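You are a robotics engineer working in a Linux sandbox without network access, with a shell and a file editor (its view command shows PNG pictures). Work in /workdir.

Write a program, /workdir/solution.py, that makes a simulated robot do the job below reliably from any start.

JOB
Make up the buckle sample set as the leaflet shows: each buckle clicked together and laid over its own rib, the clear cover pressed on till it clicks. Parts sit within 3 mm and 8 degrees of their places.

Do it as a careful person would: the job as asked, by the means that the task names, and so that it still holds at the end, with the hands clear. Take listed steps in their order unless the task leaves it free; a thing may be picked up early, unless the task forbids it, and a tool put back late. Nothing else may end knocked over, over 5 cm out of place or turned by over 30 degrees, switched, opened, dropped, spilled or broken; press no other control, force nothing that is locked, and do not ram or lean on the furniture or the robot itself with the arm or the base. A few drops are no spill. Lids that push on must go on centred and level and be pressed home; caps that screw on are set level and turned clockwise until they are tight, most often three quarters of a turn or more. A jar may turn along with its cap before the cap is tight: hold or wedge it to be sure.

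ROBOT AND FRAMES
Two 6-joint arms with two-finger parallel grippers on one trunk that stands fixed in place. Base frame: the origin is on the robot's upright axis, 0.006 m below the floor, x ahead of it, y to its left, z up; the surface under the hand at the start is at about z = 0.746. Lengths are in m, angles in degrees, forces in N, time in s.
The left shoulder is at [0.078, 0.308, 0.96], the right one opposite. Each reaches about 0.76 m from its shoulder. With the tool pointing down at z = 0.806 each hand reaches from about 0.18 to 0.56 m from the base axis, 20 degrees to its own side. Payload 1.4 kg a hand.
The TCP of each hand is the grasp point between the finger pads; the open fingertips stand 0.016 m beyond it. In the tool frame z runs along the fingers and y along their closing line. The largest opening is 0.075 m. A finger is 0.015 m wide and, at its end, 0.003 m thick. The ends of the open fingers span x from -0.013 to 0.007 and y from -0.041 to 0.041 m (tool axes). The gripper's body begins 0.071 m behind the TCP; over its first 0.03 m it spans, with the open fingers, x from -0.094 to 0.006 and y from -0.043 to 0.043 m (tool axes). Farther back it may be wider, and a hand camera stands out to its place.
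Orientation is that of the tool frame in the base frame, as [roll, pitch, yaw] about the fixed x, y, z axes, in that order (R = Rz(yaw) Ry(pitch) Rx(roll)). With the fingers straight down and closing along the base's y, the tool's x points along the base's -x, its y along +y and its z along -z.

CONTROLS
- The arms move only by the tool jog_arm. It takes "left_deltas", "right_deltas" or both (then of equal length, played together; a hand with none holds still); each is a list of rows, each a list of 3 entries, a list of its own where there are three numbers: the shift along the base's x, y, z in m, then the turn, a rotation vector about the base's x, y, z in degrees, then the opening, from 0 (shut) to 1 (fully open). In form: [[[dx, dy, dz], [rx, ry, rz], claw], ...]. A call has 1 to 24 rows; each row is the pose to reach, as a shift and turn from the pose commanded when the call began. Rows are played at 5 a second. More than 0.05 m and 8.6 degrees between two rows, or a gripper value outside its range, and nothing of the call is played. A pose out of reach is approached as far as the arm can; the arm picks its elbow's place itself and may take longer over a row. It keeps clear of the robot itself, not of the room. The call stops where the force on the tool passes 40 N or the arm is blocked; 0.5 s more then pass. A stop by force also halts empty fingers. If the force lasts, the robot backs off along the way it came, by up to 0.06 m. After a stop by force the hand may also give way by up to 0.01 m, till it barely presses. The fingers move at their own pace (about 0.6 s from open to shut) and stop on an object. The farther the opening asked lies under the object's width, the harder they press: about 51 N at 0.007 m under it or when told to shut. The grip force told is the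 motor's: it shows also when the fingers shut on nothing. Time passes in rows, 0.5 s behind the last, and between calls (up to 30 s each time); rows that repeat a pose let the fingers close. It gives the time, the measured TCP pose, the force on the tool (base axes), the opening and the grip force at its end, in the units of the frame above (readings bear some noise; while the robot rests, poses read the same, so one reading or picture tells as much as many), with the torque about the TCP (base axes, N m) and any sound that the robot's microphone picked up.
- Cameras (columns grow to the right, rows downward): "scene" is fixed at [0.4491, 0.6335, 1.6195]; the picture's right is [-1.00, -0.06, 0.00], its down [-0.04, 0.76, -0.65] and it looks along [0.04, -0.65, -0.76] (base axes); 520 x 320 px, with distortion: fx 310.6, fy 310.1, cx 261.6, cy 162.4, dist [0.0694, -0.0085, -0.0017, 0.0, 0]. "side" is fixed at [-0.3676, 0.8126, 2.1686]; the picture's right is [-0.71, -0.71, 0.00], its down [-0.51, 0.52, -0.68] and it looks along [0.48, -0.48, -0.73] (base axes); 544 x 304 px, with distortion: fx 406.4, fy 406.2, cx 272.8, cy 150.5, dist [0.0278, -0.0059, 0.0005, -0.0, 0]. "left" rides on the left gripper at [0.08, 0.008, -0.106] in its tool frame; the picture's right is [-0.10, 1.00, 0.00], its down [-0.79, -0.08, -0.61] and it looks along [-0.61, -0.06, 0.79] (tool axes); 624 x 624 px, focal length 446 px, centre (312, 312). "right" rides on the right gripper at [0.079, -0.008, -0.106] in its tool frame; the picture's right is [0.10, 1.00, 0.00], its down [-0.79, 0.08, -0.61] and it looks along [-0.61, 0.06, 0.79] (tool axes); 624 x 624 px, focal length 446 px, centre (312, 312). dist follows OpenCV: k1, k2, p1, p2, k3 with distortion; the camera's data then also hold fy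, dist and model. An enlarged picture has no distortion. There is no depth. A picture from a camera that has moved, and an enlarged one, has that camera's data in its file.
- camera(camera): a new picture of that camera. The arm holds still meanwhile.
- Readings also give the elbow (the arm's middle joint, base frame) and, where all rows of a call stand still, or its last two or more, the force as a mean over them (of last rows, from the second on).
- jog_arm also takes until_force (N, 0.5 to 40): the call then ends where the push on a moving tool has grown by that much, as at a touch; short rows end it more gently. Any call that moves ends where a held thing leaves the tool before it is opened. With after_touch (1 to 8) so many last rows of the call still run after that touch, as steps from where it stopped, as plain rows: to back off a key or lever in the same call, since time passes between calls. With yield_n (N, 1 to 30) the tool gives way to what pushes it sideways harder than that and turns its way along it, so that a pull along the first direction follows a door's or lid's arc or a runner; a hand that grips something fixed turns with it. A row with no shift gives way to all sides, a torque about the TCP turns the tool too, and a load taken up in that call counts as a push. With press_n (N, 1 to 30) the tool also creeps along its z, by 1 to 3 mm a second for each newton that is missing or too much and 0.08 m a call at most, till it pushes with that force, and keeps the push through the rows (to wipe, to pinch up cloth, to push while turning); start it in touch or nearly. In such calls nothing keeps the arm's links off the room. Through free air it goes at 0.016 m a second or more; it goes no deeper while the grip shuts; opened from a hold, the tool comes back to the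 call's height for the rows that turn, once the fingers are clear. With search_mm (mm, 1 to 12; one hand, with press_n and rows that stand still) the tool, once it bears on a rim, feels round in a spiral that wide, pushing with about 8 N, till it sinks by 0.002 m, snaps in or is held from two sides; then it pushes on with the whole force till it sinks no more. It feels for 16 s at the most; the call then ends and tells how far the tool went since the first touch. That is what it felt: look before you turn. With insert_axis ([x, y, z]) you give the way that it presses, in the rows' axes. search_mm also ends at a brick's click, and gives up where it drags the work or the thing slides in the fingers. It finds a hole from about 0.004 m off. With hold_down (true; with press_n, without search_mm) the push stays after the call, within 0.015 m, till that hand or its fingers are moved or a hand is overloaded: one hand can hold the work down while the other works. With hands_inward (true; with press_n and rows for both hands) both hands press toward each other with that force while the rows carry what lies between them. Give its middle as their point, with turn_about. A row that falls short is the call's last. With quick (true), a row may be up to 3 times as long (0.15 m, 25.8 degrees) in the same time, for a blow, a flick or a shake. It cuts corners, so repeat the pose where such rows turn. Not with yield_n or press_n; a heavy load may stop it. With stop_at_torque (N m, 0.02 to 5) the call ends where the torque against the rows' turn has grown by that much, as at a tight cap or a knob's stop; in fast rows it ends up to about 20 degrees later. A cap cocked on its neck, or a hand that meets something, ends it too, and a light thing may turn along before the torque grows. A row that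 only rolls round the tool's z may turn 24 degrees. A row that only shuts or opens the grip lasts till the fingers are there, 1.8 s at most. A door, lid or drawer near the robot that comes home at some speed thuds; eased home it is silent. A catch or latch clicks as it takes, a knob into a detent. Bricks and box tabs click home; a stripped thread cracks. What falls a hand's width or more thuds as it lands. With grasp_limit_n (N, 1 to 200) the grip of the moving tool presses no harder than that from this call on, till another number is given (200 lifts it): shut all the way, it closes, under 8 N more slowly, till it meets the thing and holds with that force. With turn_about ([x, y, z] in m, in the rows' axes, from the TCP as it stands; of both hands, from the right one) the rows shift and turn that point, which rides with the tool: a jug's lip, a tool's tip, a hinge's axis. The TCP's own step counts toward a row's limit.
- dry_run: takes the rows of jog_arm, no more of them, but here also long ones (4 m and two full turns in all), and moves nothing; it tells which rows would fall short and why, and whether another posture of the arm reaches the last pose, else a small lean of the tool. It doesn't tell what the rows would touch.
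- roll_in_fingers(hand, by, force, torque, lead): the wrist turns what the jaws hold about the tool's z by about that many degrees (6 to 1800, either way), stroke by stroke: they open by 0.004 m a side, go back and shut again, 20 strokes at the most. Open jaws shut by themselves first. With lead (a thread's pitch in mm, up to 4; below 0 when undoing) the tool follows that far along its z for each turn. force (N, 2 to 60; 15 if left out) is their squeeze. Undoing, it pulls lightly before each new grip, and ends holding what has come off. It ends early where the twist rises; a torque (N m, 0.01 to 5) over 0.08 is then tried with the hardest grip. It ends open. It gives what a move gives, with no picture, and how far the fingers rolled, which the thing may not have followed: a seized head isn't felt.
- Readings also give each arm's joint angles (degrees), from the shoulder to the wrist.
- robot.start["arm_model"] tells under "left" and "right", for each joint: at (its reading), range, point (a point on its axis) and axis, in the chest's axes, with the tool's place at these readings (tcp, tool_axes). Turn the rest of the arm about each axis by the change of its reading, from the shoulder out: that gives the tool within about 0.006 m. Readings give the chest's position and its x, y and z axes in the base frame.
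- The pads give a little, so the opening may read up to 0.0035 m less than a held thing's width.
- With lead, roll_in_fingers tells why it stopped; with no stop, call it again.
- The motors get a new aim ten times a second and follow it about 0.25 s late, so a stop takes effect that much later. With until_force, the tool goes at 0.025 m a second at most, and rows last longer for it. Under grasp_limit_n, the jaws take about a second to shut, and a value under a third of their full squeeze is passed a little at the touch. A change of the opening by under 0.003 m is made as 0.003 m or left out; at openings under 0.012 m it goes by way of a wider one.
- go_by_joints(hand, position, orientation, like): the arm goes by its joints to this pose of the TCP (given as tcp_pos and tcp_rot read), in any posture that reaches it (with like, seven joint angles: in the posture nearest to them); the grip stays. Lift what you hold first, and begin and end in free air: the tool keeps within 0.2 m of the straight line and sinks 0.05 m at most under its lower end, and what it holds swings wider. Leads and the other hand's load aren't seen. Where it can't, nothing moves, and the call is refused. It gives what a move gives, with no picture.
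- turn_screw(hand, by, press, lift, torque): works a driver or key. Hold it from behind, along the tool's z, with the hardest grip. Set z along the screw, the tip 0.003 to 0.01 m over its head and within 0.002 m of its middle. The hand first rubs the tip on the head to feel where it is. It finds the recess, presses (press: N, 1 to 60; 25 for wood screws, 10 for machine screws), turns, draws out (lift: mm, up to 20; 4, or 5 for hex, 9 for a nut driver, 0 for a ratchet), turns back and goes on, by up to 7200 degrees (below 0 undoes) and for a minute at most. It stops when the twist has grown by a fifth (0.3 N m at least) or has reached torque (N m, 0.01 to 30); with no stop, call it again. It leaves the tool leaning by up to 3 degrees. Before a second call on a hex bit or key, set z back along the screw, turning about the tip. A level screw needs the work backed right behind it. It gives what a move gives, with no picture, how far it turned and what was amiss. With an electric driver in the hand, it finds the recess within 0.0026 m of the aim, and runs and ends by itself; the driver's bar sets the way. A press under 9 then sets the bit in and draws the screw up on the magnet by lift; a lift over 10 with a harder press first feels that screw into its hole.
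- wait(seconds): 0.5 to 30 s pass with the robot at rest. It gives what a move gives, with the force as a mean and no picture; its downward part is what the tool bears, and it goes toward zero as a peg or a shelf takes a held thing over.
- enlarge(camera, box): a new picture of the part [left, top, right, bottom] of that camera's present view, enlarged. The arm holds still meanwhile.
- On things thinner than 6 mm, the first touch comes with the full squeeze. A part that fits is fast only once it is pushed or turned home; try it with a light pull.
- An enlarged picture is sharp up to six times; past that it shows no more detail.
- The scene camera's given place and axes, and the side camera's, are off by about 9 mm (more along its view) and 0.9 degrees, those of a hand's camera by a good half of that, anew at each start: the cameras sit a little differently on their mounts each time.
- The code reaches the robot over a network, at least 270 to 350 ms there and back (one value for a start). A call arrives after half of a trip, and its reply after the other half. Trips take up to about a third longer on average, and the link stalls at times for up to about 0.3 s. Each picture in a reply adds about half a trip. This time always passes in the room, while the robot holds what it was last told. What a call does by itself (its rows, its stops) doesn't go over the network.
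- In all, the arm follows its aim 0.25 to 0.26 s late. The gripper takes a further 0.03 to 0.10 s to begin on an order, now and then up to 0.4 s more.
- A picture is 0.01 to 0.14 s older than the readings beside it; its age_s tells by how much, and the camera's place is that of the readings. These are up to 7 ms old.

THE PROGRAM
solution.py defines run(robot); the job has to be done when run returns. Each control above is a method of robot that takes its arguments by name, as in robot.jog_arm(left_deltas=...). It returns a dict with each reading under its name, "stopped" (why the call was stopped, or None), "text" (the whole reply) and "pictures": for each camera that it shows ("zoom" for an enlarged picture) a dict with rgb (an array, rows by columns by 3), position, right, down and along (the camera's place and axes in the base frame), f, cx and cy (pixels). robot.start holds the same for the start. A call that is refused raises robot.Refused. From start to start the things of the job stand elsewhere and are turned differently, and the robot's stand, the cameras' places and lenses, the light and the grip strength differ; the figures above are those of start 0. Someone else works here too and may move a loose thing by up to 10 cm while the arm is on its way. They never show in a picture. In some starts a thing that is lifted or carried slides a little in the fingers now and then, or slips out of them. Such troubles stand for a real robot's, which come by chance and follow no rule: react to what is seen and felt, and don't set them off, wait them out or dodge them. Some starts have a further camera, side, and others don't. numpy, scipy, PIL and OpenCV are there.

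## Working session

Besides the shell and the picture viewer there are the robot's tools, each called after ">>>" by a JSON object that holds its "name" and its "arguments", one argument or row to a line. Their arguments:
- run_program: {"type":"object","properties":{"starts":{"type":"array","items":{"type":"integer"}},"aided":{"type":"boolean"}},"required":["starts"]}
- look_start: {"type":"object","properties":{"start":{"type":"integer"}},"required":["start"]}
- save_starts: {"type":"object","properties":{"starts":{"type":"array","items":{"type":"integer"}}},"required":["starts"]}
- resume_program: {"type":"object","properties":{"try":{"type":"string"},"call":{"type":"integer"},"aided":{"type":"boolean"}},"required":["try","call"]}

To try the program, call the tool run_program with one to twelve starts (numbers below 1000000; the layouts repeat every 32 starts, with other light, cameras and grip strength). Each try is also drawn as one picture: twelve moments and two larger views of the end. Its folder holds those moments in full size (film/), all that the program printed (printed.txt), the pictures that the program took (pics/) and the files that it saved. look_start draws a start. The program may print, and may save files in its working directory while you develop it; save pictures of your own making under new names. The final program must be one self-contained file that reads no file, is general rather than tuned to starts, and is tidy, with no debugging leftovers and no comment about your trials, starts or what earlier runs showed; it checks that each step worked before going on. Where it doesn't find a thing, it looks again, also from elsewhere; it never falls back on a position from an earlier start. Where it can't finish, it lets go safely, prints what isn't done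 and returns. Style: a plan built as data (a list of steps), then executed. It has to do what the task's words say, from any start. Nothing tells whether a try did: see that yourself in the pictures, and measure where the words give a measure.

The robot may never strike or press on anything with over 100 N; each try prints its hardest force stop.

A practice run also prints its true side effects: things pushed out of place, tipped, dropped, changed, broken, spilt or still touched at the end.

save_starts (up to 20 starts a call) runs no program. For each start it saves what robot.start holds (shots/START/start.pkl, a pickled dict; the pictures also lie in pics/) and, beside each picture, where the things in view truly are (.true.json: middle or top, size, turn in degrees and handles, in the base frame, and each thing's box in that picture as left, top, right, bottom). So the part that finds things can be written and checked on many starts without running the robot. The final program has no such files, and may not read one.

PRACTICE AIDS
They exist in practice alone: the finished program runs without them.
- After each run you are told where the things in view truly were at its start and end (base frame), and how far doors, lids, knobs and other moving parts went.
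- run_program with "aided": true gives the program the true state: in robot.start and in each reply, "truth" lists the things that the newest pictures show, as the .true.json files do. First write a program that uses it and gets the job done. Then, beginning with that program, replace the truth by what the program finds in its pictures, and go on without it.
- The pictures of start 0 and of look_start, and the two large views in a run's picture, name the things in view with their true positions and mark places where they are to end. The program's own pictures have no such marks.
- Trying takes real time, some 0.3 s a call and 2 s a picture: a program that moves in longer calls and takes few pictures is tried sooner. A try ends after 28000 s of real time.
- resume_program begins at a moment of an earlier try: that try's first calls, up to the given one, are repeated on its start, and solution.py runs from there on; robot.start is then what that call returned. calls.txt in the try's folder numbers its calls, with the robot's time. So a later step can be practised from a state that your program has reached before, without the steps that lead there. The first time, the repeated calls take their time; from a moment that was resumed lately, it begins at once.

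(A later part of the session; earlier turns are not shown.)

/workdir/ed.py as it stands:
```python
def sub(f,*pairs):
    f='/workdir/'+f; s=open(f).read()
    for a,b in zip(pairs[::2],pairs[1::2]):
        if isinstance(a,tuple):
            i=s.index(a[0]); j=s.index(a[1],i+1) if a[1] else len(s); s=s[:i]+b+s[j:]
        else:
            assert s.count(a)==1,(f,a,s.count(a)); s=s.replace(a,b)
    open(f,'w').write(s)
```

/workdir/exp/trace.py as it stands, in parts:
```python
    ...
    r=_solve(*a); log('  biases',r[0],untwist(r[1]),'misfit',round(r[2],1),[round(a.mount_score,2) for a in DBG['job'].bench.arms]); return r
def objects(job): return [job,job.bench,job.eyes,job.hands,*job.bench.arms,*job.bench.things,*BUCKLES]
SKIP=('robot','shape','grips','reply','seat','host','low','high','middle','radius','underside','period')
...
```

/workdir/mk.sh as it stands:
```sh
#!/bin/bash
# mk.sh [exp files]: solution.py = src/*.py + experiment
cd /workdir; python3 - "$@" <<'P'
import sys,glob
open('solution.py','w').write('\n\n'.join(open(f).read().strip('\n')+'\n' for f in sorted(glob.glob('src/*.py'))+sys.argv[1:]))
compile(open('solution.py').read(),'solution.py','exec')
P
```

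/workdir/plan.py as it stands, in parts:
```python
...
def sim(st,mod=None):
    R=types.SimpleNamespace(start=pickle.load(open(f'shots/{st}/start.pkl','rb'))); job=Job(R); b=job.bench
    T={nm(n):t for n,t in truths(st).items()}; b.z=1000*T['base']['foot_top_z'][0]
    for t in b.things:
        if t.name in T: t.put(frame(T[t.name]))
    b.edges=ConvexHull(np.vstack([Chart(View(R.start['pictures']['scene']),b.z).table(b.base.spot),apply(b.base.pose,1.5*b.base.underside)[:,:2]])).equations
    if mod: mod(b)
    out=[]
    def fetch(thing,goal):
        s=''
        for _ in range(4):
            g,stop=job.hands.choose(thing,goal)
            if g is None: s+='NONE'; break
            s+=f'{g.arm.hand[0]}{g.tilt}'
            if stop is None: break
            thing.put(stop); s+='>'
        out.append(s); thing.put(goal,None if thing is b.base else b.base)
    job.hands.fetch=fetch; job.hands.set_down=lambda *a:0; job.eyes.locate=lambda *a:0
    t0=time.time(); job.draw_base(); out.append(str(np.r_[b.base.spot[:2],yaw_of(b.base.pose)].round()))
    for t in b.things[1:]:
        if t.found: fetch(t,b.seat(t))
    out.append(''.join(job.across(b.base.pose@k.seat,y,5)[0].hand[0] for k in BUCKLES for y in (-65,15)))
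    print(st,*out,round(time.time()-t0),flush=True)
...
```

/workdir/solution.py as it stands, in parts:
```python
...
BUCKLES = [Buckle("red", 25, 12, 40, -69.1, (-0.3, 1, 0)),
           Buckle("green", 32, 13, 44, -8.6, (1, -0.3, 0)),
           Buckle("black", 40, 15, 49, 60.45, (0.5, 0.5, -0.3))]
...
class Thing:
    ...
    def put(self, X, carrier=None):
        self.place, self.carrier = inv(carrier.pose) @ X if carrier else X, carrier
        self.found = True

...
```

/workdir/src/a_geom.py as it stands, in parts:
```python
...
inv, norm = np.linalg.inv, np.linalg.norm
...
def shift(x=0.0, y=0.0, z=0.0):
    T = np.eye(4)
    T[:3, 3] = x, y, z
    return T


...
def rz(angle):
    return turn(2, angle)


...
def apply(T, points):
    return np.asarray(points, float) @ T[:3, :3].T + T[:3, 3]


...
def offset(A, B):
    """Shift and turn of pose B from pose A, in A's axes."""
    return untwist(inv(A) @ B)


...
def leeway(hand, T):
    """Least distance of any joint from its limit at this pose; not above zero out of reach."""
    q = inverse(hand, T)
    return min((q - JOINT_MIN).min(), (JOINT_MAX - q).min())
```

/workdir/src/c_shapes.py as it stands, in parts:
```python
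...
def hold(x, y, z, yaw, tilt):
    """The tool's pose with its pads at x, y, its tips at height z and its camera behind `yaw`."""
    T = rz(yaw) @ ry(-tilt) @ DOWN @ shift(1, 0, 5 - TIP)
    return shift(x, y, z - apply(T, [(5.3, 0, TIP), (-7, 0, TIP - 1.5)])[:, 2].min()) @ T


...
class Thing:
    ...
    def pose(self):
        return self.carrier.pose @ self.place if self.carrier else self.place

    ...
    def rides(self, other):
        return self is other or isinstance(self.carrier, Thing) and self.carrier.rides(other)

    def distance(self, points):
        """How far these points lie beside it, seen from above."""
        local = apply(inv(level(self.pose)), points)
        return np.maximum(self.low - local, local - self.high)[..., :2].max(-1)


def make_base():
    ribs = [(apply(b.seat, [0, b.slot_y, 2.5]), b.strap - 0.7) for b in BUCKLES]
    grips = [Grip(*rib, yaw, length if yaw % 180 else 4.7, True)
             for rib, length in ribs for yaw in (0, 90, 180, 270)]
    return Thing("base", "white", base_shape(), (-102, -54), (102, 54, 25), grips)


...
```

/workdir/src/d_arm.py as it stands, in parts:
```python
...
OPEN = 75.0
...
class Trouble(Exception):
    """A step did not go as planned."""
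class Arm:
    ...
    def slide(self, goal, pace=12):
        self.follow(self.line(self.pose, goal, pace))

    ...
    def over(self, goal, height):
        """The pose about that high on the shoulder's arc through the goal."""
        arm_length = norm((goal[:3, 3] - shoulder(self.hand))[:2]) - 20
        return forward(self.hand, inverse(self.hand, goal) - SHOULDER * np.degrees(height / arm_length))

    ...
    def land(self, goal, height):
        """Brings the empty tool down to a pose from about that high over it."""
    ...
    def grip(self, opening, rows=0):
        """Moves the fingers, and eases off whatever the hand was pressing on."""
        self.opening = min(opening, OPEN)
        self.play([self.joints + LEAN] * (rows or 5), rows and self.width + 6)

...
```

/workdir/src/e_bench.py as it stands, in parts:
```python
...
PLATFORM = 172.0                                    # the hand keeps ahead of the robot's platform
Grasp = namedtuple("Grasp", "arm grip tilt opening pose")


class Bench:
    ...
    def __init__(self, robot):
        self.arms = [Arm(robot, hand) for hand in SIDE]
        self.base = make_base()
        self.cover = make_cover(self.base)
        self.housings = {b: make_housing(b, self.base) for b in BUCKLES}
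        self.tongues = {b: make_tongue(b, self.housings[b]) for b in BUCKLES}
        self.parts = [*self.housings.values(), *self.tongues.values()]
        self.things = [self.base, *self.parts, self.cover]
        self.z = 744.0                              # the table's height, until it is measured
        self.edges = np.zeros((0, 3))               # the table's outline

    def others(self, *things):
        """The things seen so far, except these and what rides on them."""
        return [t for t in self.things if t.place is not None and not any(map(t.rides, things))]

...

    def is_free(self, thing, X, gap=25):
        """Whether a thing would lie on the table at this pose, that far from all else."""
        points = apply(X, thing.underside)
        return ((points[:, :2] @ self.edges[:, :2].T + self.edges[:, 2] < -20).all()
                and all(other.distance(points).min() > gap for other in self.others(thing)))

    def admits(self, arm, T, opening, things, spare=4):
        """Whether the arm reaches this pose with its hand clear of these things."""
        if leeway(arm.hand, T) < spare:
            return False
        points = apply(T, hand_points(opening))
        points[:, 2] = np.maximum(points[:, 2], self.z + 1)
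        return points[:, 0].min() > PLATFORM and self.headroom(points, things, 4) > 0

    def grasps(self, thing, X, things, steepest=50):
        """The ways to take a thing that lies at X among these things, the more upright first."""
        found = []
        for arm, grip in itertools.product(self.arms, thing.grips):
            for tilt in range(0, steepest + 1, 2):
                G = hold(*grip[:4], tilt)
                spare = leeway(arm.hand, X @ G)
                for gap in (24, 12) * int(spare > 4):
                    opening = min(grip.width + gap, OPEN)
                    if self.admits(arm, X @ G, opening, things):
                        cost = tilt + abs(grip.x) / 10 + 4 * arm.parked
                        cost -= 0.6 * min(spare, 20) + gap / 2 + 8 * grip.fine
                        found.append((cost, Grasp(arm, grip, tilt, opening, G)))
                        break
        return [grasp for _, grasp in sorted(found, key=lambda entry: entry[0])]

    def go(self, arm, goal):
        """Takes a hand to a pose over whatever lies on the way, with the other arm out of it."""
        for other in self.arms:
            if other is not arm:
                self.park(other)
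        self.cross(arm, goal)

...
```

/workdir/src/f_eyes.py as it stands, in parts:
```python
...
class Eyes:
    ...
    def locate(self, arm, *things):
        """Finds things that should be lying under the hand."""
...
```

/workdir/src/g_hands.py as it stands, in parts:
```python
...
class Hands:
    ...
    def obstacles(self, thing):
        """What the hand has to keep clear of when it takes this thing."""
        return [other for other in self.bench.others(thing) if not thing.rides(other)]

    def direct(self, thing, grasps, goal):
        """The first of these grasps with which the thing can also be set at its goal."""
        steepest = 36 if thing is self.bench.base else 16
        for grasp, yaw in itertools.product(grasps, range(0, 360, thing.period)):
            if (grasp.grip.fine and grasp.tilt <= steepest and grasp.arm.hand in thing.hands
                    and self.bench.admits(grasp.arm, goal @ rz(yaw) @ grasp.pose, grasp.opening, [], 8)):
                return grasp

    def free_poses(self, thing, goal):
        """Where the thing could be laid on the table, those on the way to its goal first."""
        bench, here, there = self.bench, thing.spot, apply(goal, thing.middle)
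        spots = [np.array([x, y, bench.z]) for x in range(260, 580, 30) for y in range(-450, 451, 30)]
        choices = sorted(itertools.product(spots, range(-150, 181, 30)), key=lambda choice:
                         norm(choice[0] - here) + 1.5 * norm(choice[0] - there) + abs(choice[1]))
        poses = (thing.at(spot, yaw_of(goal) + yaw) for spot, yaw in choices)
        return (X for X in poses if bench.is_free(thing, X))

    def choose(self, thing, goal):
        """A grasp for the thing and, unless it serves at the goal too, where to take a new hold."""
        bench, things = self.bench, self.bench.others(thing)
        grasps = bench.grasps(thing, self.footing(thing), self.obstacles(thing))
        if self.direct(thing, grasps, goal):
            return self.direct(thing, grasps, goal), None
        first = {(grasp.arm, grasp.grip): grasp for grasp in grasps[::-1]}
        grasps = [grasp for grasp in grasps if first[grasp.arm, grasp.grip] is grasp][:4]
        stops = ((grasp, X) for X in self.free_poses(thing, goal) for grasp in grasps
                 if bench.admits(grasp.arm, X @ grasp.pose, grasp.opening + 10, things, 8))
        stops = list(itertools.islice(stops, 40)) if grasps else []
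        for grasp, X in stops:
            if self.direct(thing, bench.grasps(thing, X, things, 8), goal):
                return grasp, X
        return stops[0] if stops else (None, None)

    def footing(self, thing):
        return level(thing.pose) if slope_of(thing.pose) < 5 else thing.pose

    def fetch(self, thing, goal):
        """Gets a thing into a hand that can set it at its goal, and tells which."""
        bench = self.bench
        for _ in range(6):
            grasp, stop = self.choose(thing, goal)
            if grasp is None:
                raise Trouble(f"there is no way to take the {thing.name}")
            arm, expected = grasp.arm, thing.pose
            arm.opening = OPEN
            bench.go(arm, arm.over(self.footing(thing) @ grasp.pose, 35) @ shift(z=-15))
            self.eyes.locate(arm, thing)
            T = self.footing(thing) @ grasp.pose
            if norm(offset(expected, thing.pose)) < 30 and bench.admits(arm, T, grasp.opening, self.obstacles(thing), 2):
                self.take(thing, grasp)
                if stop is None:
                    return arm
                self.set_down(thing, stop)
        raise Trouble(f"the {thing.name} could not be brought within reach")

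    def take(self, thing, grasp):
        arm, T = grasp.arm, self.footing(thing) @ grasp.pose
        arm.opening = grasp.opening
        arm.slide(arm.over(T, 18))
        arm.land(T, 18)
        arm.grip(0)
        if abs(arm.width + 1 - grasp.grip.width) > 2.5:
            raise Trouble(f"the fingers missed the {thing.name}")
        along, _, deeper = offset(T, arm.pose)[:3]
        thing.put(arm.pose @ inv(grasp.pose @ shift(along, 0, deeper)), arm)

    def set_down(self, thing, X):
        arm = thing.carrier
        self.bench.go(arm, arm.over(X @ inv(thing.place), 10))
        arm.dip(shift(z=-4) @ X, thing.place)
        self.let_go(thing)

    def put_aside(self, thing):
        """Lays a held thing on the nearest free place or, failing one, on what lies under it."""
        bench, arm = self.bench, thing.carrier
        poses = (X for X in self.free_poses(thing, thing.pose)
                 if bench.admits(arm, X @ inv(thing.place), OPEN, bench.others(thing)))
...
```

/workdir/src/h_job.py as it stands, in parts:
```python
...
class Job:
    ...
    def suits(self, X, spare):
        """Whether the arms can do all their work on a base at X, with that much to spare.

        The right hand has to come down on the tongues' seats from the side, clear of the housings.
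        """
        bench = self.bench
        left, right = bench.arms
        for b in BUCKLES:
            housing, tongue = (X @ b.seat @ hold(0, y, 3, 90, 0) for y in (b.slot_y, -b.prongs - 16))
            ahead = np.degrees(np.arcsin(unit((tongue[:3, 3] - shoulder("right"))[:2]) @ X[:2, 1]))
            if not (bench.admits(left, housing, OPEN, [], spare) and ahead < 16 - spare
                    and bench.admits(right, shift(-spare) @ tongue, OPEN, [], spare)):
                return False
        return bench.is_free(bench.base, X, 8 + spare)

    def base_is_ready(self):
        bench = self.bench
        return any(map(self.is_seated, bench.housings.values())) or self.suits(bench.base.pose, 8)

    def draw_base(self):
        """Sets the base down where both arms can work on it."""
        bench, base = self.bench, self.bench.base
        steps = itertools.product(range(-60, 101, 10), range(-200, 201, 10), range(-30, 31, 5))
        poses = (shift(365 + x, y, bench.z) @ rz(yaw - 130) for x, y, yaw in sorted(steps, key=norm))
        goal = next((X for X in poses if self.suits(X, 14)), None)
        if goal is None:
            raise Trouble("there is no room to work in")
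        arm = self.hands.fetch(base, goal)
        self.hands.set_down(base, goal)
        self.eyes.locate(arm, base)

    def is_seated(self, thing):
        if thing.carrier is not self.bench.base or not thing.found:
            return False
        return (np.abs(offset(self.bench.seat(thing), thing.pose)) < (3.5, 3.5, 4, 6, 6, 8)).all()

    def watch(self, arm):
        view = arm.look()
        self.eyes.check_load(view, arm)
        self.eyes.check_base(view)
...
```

View /workdir/pics/m.png

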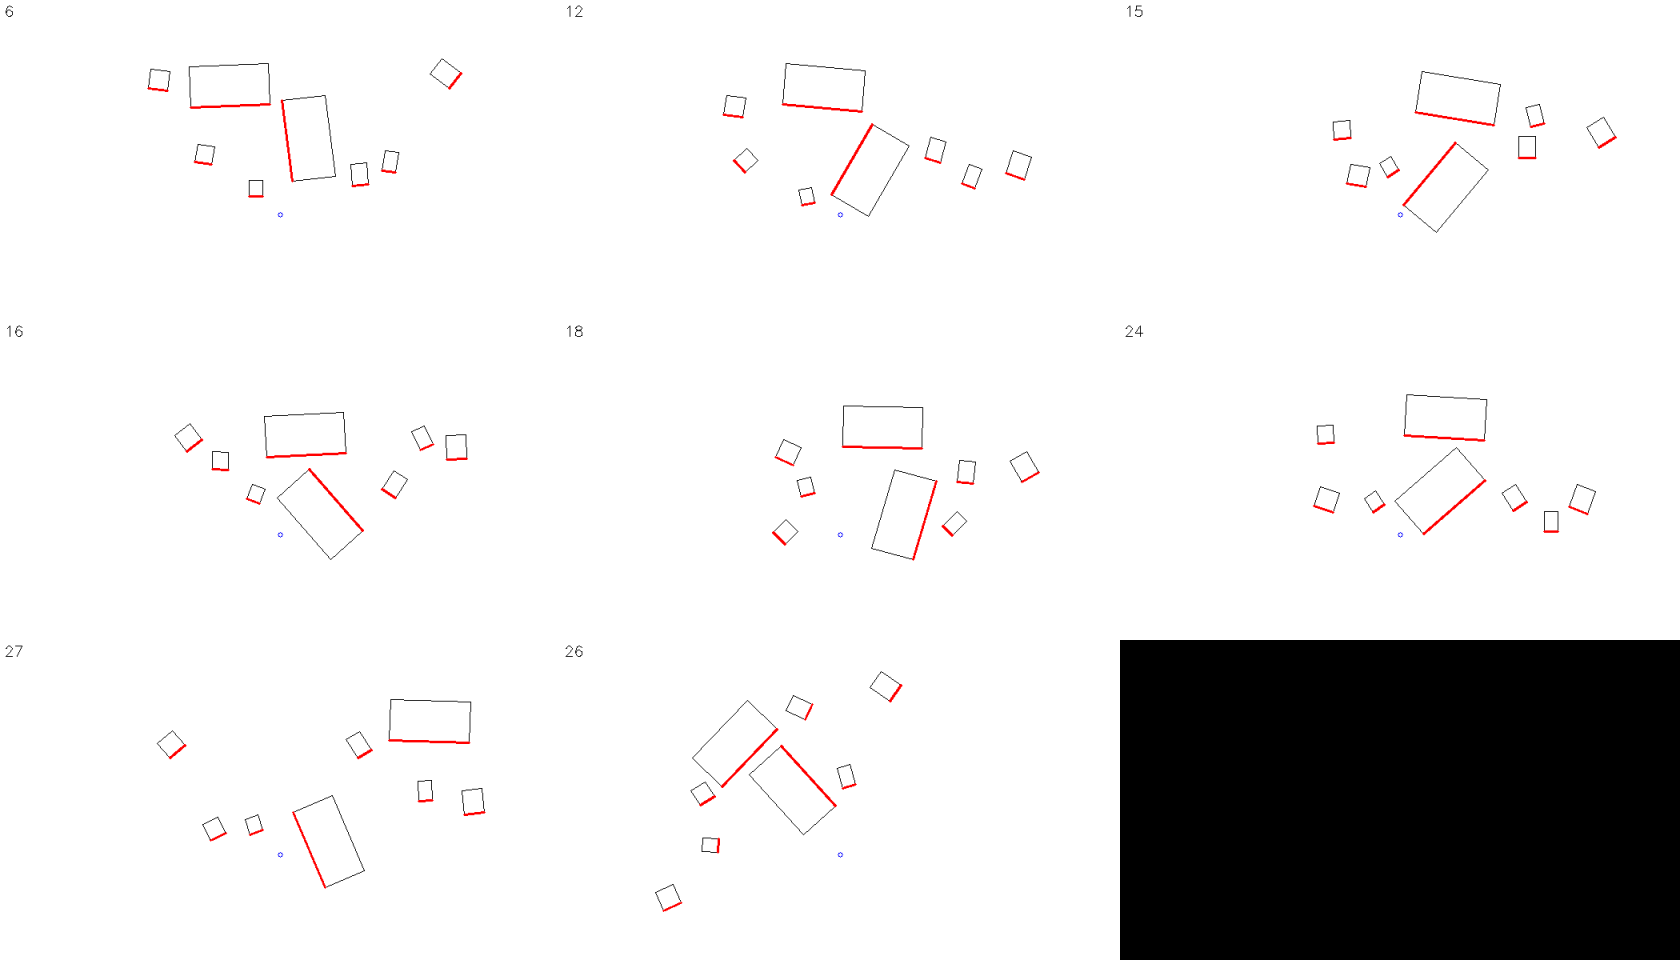

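```bash
cd /workdir && python3 - <<'E'
from ed import sub
sub('src/e_bench.py',
'''Grasp = namedtuple("Grasp", "arm grip tilt opening pose")
''','''
# `approach` and `held` are the tool's pose on the thing before and after the fingers square it up.
Grasp = namedtuple("Grasp", "arm grip tilt opening approach held")
''',
'''        self.z = 744.0 ''','''        self.site = make_base()                     # the place that is kept free for the base
        self.z = 744.0 ''',
("    def is_free(","    def admits"),'''    def on_table(self, thing, X):
        points = apply(X, thing.underside)
        return (points[:, :2] @ self.edges[:, :2].T + self.edges[:, 2] < -20).all()

    def in_the_way(self, thing, X, gap):
        """The things that would lie nearer than that to a thing at this pose."""
        points = apply(X, thing.underside)
        return [other for other in self.others(thing) if other.distance(points).min() < gap]

    def is_free(self, thing, X):
        return (self.on_table(thing, X) and not self.in_the_way(thing, X, 25)
                and not (self.site.found and self.site.distance(apply(X, thing.underside)).min() < 35))

''',
("        for arm, grip in itertools.product(self.arms, thing.grips):","        return [grasp for _"),'''        for skew, arm, grip in itertools.product((0, 12, -12, 24, -24), self.arms, thing.grips):
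            if skew and len(found) > 2:
                break
            for tilt in range(0, steepest + 1, 2):
                G = hold(*grip[:3], grip.yaw + skew, tilt)
                spare = leeway(arm.hand, X @ G)
                for gap in (24, 12) * int(spare > 4):
                    opening = min(grip.width + gap + abs(skew) / 2, OPEN)
                    if self.admits(arm, X @ G, opening, things):
                        cost = tilt + abs(skew) / 2 + abs(grip.x) / 10 + 4 * arm.parked
                        cost -= 0.6 * min(spare, 20) + gap / 2 + 8 * grip.fine
                        found.append((cost, Grasp(arm, grip, tilt, opening, G, hold(*grip[:4], tilt))))
                        break
''')
sub('src/g_hands.py',"rz(yaw) @ grasp.pose","rz(yaw) @ grasp.held","X @ grasp.pose, grasp.opening + 10","X @ grasp.held, grasp.opening + 10",
("    def fetch(","    def set_down"),'''    def fetch(self, thing, goal):
        """Gets a thing into a hand that can set it at its goal, and tells which."""
        for _ in range(6):
            grasp, stop = self.choose(thing, goal)
            if grasp is None:
                self.free(thing)
            elif self.take(thing, grasp):
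                if stop is None:
                    return grasp.arm
                self.set_down(thing, stop)
        raise Trouble(f"the {thing.name} could not be brought within reach")

    def free(self, thing):
        """Makes room for the fingers round a thing."""
        for other in sorted(self.bench.in_the_way(thing, thing.pose, 60), key=lambda t: t.distance(thing.spot)):
            if not thing.rides(other) and self.move_aside(other):
                return
        raise Trouble(f"there is no way to take the {thing.name}")

    def move_aside(self, thing):
        """Lays a thing on a free place, and tells whether there was a way to take it."""
        grasp, stop = self.choose(thing, thing.pose, aside=True)
        if grasp and self.take(thing, grasp):
            self.set_down(thing, stop)
        return grasp is not None

    def take(self, thing, grasp):
        """Looks at a thing from close by and takes it, unless it lies otherwise than planned."""
        bench, arm, expected = self.bench, grasp.arm, thing.pose
        arm.opening = OPEN
        bench.go(arm, arm.over(self.footing(thing) @ grasp.approach, 35) @ shift(z=-15))
        self.eyes.locate(arm, thing)
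        T = self.footing(thing) @ grasp.approach
        if (norm(offset(expected, thing.pose)) > 30
                or not bench.admits(arm, T, grasp.opening, self.obstacles(thing), 2)):
            return False
        arm.opening = grasp.opening
        arm.slide(arm.over(T, 18))
        arm.land(T, 18)
        arm.grip(0)
        if abs(arm.width + 1 - grasp.grip.width) > 2.5:
            raise Trouble(f"the fingers missed the {thing.name}")
        along, _, deeper = offset(T, arm.pose)[:3]
        thing.put(arm.pose @ inv(grasp.held @ shift(along, 0, deeper)), arm)
        return True

''',
"    def choose(self, thing, goal):","    def choose(self, thing, goal, aside=False):",
"        if self.direct(thing, grasps, goal):\n","        if not aside and self.direct(thing, grasps, goal):\n",
"            if self.direct(thing, bench.grasps(","            if aside or self.direct(thing, bench.grasps(",
"        return (X for X in poses if bench.is_free(thing, X))","        return (X for X in poses if bench.is_free(thing, X))")
sub('src/h_job.py',"        return bench.is_free(bench.base, X, 8 + spare)","        return bench.on_table(bench.base, X)",
("    def base_is_ready","    def is_seated"),'''    def base_is_ready(self):
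        bench, base = self.bench, self.bench.base
        return (any(map(self.is_seated, bench.housings.values()))
                or self.suits(base.pose, 8) and not bench.in_the_way(base, base.pose, 15))

    def draw_base(self):
        """Clears a place where both arms can work on the base, and sets it down there."""
        bench, base = self.bench, self.bench.base
        steps = itertools.product(range(-40, 121, 10), range(-200, 201, 10), range(-30, 31, 5))
        poses = (shift(365 + x, y, bench.z) @ rz(yaw - 130) for x, y, yaw in sorted(steps, key=norm))
        goal = min(itertools.islice((X for X in poses if self.suits(X, 14)), 60),
                   key=lambda X: len(bench.in_the_way(base, X, 25)), default=None)
        if goal is None:
            raise Trouble("there is no room to work in")
        bench.site.put(goal)
        for thing in bench.in_the_way(base, goal, 25):
            self.hands.move_aside(thing)
        bench.site.found = False
        if not bench.in_the_way(base, goal, 20):
            arm = self.hands.fetch(base, goal)
            self.hands.set_down(base, goal)
            self.eyes.locate(arm, base)

''')
sub('exp/trace.py',"*job.bench.things,*BUCKLES]","*job.bench.things,job.bench.site,*BUCKLES]")
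sub('plan.py',"job.hands.set_down=lambda *a:0;","job.hands.set_down=lambda t,X:t.put(X); job.hands.take=lambda t,g:out.append(f'aside:{t.name}:{g.tilt}') or True;")
E
python3 plan.py
```

```text
0 l2 [ 365.    0. -135.] l16 l0 l22>l0 r4 r0 r34>r0 r48>r0 llllll 1
1 l0 [ 355.    0. -130.] l0 l6 l36>r0 r0 r0 r0 r28>r0 llllll 1
2 l0 [ 365.    0. -135.] l38>l8 l0 l10 r0 r0 r36>r0 r36>r0 llllll 1
3 l0 [ 365.    0. -135.] l12 l0 l38>l8 r0 r0 r28>r0 l48>r0 llllll 1
4 l0 [ 355.    0. -135.] l0 l0 l22>l0 r0 r16 r8 l30>r0 llllll 1
5 r0 [ 365.    0. -135.] l0 l32>l8 l32>l8 r0 r0 r0 r24>r0 llllll 1
6 aside:red housing:0 r0 [ 365.    0. -135.] l0 l4 l44>l8 r0 r0 NONE l46>r0 llllll 1
7 r0 [ 365.    0. -130.] l16 l28>l8 l0 r0 r16 r4 r0 llllll 1
8 r0 [ 365.    0. -135.] l8 l8 l44>r0 r0 r0 r16 r24>r0 llllll 1
9 l0 [ 365.    0. -130.] l22>l8 l0 l28>l0 r0 r0 r22>r0 r38>r0 llllll 1
10 r0 [ 365.    0. -135.] l0 l0 l0 r0 r4 r36>r0 r34>r0 llllll 1
11 r0 [ 365.    0. -135.] l12 l0 l16 r0 r40>r0 r30>r0 r50>r0 llllll 1
12 aside:red housing:0 r0 [ 365.    0. -130.] l0 l0 l28>l8 r0 r0 r0 l50>r0 llllll 1
13 l0 [ 365.    0. -135.] l0 l0 l30>l8 r0 r0 r14 r32>r0 llllll 1
14 r0 [ 335.  -20. -140.] l16 l46>r2 l0 r0 r0 r6 r26>r0 llllll 2
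15 r0 [ 335.  -30. -140.] l8 l16 l0 r16 r0 r20>r0 r36>r0 llllll 1
16 aside:red housing:4 l0 [ 365.    0. -135.] l8 l14 l26>l8 r16 r0 r14 r34>r0 llllll 1
17 l2 [ 365.    0. -135.] l8 l0 l2 r0 r12 r0 r44>r0 llllll 2
18 r0 [ 345.  -20. -140.] l2 l0 l16 r0 r0 r2 r34>r0 llllll 1
19 r0 [ 355.  -10. -135.] r30>r6 l0 l34>l2 r0 r0 r8 r40>r0 llllll 1
20 r0 [ 365.    0. -130.] l16 l38>r8 l50>l8 r0 r0 r22>r0 r30>r0 llllll 1
21 r0 [ 365.    0. -135.] r40>r6 l0>l8 l6 r8 r0 r6 r22>r0 llllll 1
22 r0 [ 365.    0. -130.] r22>r0 l2 l0 r0 r0 r14 r32>r0 llllll 1
23 r0 [ 365.    0. -135.] r26>r6 r0 l20>r0 r0 r30>r0 r0 r48>r0 llllll 2
24 aside:red housing:0 r0 [ 365.    0. -135.] l0 l26>l8 l0 r0 r0 r0 r40>r0 llllll 1
25 l0 [ 365.    0. -130.] l48>l8 l12 l50>l8 r0 r0 r0 r38>r0 llllll 1
26 l0 [ 365.   10. -130.] l0 l2>l0 l0 r22>r0 NONE NONE l38>l4 llllll 2
27 aside:red housing:0 r0 [ 365.    0. -135.] l0 l0 l36>l8 r0 r26>r0 r0 r42>r0 llllll 1
28 r0 [ 365.    0. -135.] l16 l0 l26>l8 r0 r0 r14 r48>r0 llllll 1
29 r0 [ 355.    0. -130.] l0 l2 l0 r0 r0 r10 l30>r0 llllll 1
30 l0 [ 365.    0. -135.] l16 l14 l0 r0 r6 r0 r38>r0 llllll 1
31 l0 [ 365.    0. -135.] l26>l8 l2 l0 r0 r0 r14 r42>r0 llllll 1
```

```bash
cd /workdir && cat exp/o.py; ./mk.sh exp/o.py exp/trace.py
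```

```text
(no output)
```

>>> {"name": "run_program", "arguments": {
  "starts": [7,12]
}}

```text
start 7: the program ran to its end; ended at 1493 s after 665 calls; force stops 1, the hardest at 40 N; side effects: none; picture: runs/025_start7/film.png
truly, at the start (base frame, m): grey sample base middle [0.345, -0.142, 0.749], turned 79.0 degrees; red buckle housing middle [0.54, 0.1, 0.742], turned -67.0 degrees; green buckle housing middle [0.568, 0.039, 0.743], turned -93.0 degrees; black buckle housing middle [0.407, 0.224, 0.744], turned -106.0 degrees; red buckle tongue middle [0.467, -0.322, 0.742], turned -130.0 degrees; green buckle tongue middle [0.61, -0.242, 0.743], turned -118.0 degrees; black buckle tongue middle [0.561, -0.341, 0.744], turned -62.0 degrees; clear sample cover middle [0.546, -0.105, 0.76], turned -168.0 degrees
truly, at the end (base frame, m): grey sample base middle [0.381, -0.026, 0.749], turned -123.0 degrees; red buckle housing middle [0.432, 0.023, 0.754], turned -123.0 degrees; green buckle housing middle [0.401, -0.029, 0.755], turned -123.0 degrees; black buckle housing middle [0.365, -0.089, 0.756], turned -122.0 degrees; red buckle tongue middle [0.414, 0.035, 0.754], turned -123.0 degrees; green buckle tongue middle [0.383, -0.017, 0.755], turned -123.0 degrees; black buckle tongue middle [0.259, -0.002, 0.744], turned -123.0 degrees; clear sample cover middle [0.546, -0.105, 0.76], turned -168.0 degrees
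ar: 1, the hardest at 40 N']
[646 1440]   locate r v133 black tongue:0.77/333 [ 257.6    4.7    0.8 -122.     0.3]
[647 1444]    < jog_arm ["right hand out of reach, approached as far as the arm can: row 5 (row 5: the arm would meet the robot's body; short by 0.008 m and 1.0 degrees)", 'stops so far: 1, the hardest at 40 N']
[648 1446]    < jog_arm ["right hand out of reach, approached as far as the arm can: row 5 (row 5: the arm would meet the robot's body; short by 0.004 m and 0.0 degrees)", 'stops so far: 1, the hardest at 40 N']
[649 1448]    < jog_arm ["right hand out of reach, approached as far as the arm can: row 8 (row 8: the arm would meet the robot's body; short by 0.011 m and 1.0 degrees)", 'stops so far: 1, the hardest at 40 N']
[650 1452]    < jog_arm ['stops so far: 1, the hardest at 40 N']
[651 1454]    < jog_arm ['stops so far: 1, the hardest at 40 N']
[652 1457]    < jog_arm ['stops so far: 1, the hardest at 40 N']
[653 1460]    < jog_arm ['stops so far: 1, the hardest at 40 N']
[654 1462]    < jog_arm ['stops so far: 1, the hardest at 40 N']
[655 1465]    < jog_arm ['stops so far: 1, the hardest at 40 N']
[656 1468]    < jog_arm ['stops so far: 1, the hardest at 40 N']
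[657 1470]    < jog_arm ['stops so far: 1, the hardest at 40 N']
[657 1470]   land [104.86  57.82  27.89] [27.01  0.81  4.16] F [-0.2  0.5  0.4]
[657 1470]   take width 75.0 49
line up the black tongue: the right hand does not come to its place
[657 1470] STEP let go safely cpu 70
[658 1472]    < jog_arm ['stops so far: 1, the hardest at 40 N']
[659 1475]    < jog_arm ['stops so far: 1, the hardest at 40 N']
[659 1475] STEP line up the black tongue cpu 70
[659 1475]   choose black tongue ('right', 'yaw', 270, 'x', 0, 'tilt', 6, 73.0, array([ 287.,   62., -121.]))
[660 1478]    < jog_arm ['stops so far: 1, the hardest at 40 N']
[660 1478]   take width 75.0 49
line up the black tongue: the right arm did not arrive
[660 1478] STEP let go safely cpu 70
[661 1480]    < jog_arm ['stops so far: 1, the hardest at 40 N']
[662 1482]    < jog_arm ['stops so far: 1, the hardest at 40 N']
[662 1482] STEP take the hands away cpu 70
[663 1484]    < go_by_joints ['stops so far: 1, the hardest at 40 N']
[664 1489]    < jog_arm ['stops so far: 1, the hardest at 40 N']
[665 1493]    < jog_arm ['stops so far: 1, the hardest at 40 N']
Not done: line up the black tongue; push the black tongue in; click the black buckle shut; lay the cover on; press the cover home
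[665 1493] END real 1604 cpu 70

start 12: the program ran to its end; ended at 1177 s after 498 calls; force stops 0; side effects: none; picture: runs/025_start12/film.png
truly, at the start (base frame, m): grey sample base middle [0.474, -0.076, 0.745], turned 150.0 degrees; red buckle housing middle [0.409, 0.083, 0.739], turned -79.0 degrees; green buckle housing middle [0.499, 0.235, 0.739], turned -138.0 degrees; black buckle housing middle [0.634, 0.263, 0.74], turned -98.0 degrees; red buckle tongue middle [0.459, -0.33, 0.739], turned -110.0 degrees; green buckle tongue middle [0.525, -0.239, 0.739], turned -105.0 degrees; black buckle tongue middle [0.487, -0.447, 0.74], turned -109.0 degrees; clear sample cover middle [0.681, 0.04, 0.756], turned -95.0 degrees
truly, at the end (base frame, m): grey sample base middle [0.379, -0.011, 0.745], turned -113.0 degrees; red buckle housing middle [0.421, 0.047, 0.751], turned -114.0 degrees; green buckle housing middle [0.399, -0.01, 0.751], turned -114.0 degrees; black buckle housing middle [0.374, -0.075, 0.752], turned -113.0 degrees; red buckle tongue middle [0.401, 0.056, 0.751], turned -114.0 degrees; green buckle tongue middle [0.38, -0.001, 0.751], turned -114.0 degrees; black buckle tongue middle [0.261, 0.013, 0.74], turned -112.0 degrees; clear sample cover middle [0.681, 0.04, 0.756], turned -95.0 degrees
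', 270, 'x', 0, 'tilt', 0, 73.0, array([ 286.,   62., -114.]))
[474 1107]    < jog_arm ["right hand out of reach, approached as far as the arm can: row 8 (row 8: the arm would meet the robot's body; short by 0.013 m and 1.0 degrees)"]
[475 1107]   locate r v096 black tongue:0.85/336 [ 259.4    6.5    0.2 -113.7    0.1]
[475 1107]   take width 74.9 49
[475 1107]   choose black tongue ('right', 'yaw', 270, 'x', 0, 'tilt', 2, 73.0, array([ 286.,   62., -114.]))
[476 1109]    < jog_arm ["right hand out of reach, approached as far as the arm can: row 2 (row 2: the arm would meet the robot's body; short by 0.007 m and 1.0 degrees)"]
[477 1109]   locate r v097 black tongue:0.86/336 [ 261.6    5.     0.3 -114.     0.2]
[478 1111]    < jog_arm ["right hand out of reach, approached as far as the arm can: row 3 (row 3: the arm would meet the robot's body; short by 0.007 m and 1.0 degrees)"]
[479 1116]    < jog_arm ["right hand out of reach, approached as far as the arm can: row 20 (row 20: the arm would meet the robot's body; short by 0.006 m and 1.0 degrees)"]
[481 1120]    < jog_arm ["right hand out of reach, approached as far as the arm can: row 8 (row 8: the arm would meet the robot's body; short by 0.007 m and 0.0 degrees)"]
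[483 1126]    < jog_arm ["right hand out of reach, approached as far as the arm can: row 1 (row 1: the arm would meet the robot's body; short by 0.008 m and 1.0 degrees)"]
[489 1151]    < jog_arm ['right hand out of reach, approached as far as the arm can: row 1 (row 1: joint 6 at its end (1 is at the shoulder); short by 0.023 m and 4.0 degrees)']
[490 1155]   land [121.88  51.87  78.26] [ 30.8    6.15 -13.26] F [-0.7 -0.2  0.1]
[490 1155]   take width 74.9 49
line up the black tongue: the right hand does not come to its place
[490 1155] STEP let go safely cpu 48
[492 1160] STEP take the hands away cpu 48
take the hands away: the right arm did not arrive
[494 1171] STEP let go safely cpu 49
[495 1172]    < jog_arm ['right hand out of reach, approached as far as the arm can: row 2 (row 2: joint 4 at its end (1 is at the shoulder); short by 0.017 m and 3.0 degrees)']
[496 1173]    < jog_arm ['right hand out of reach, approached as far as the arm can: row 1 (row 1: joint 4 at its end (1 is at the shoulder); short by 0.028 m and 2.0 degrees)']
[496 1173] STEP take the hands away cpu 49
Not done: line up the black tongue; push the black tongue in; click the black buckle shut; lay the cover on; press the cover home
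[498 1177] END real 1201 cpu 49
```

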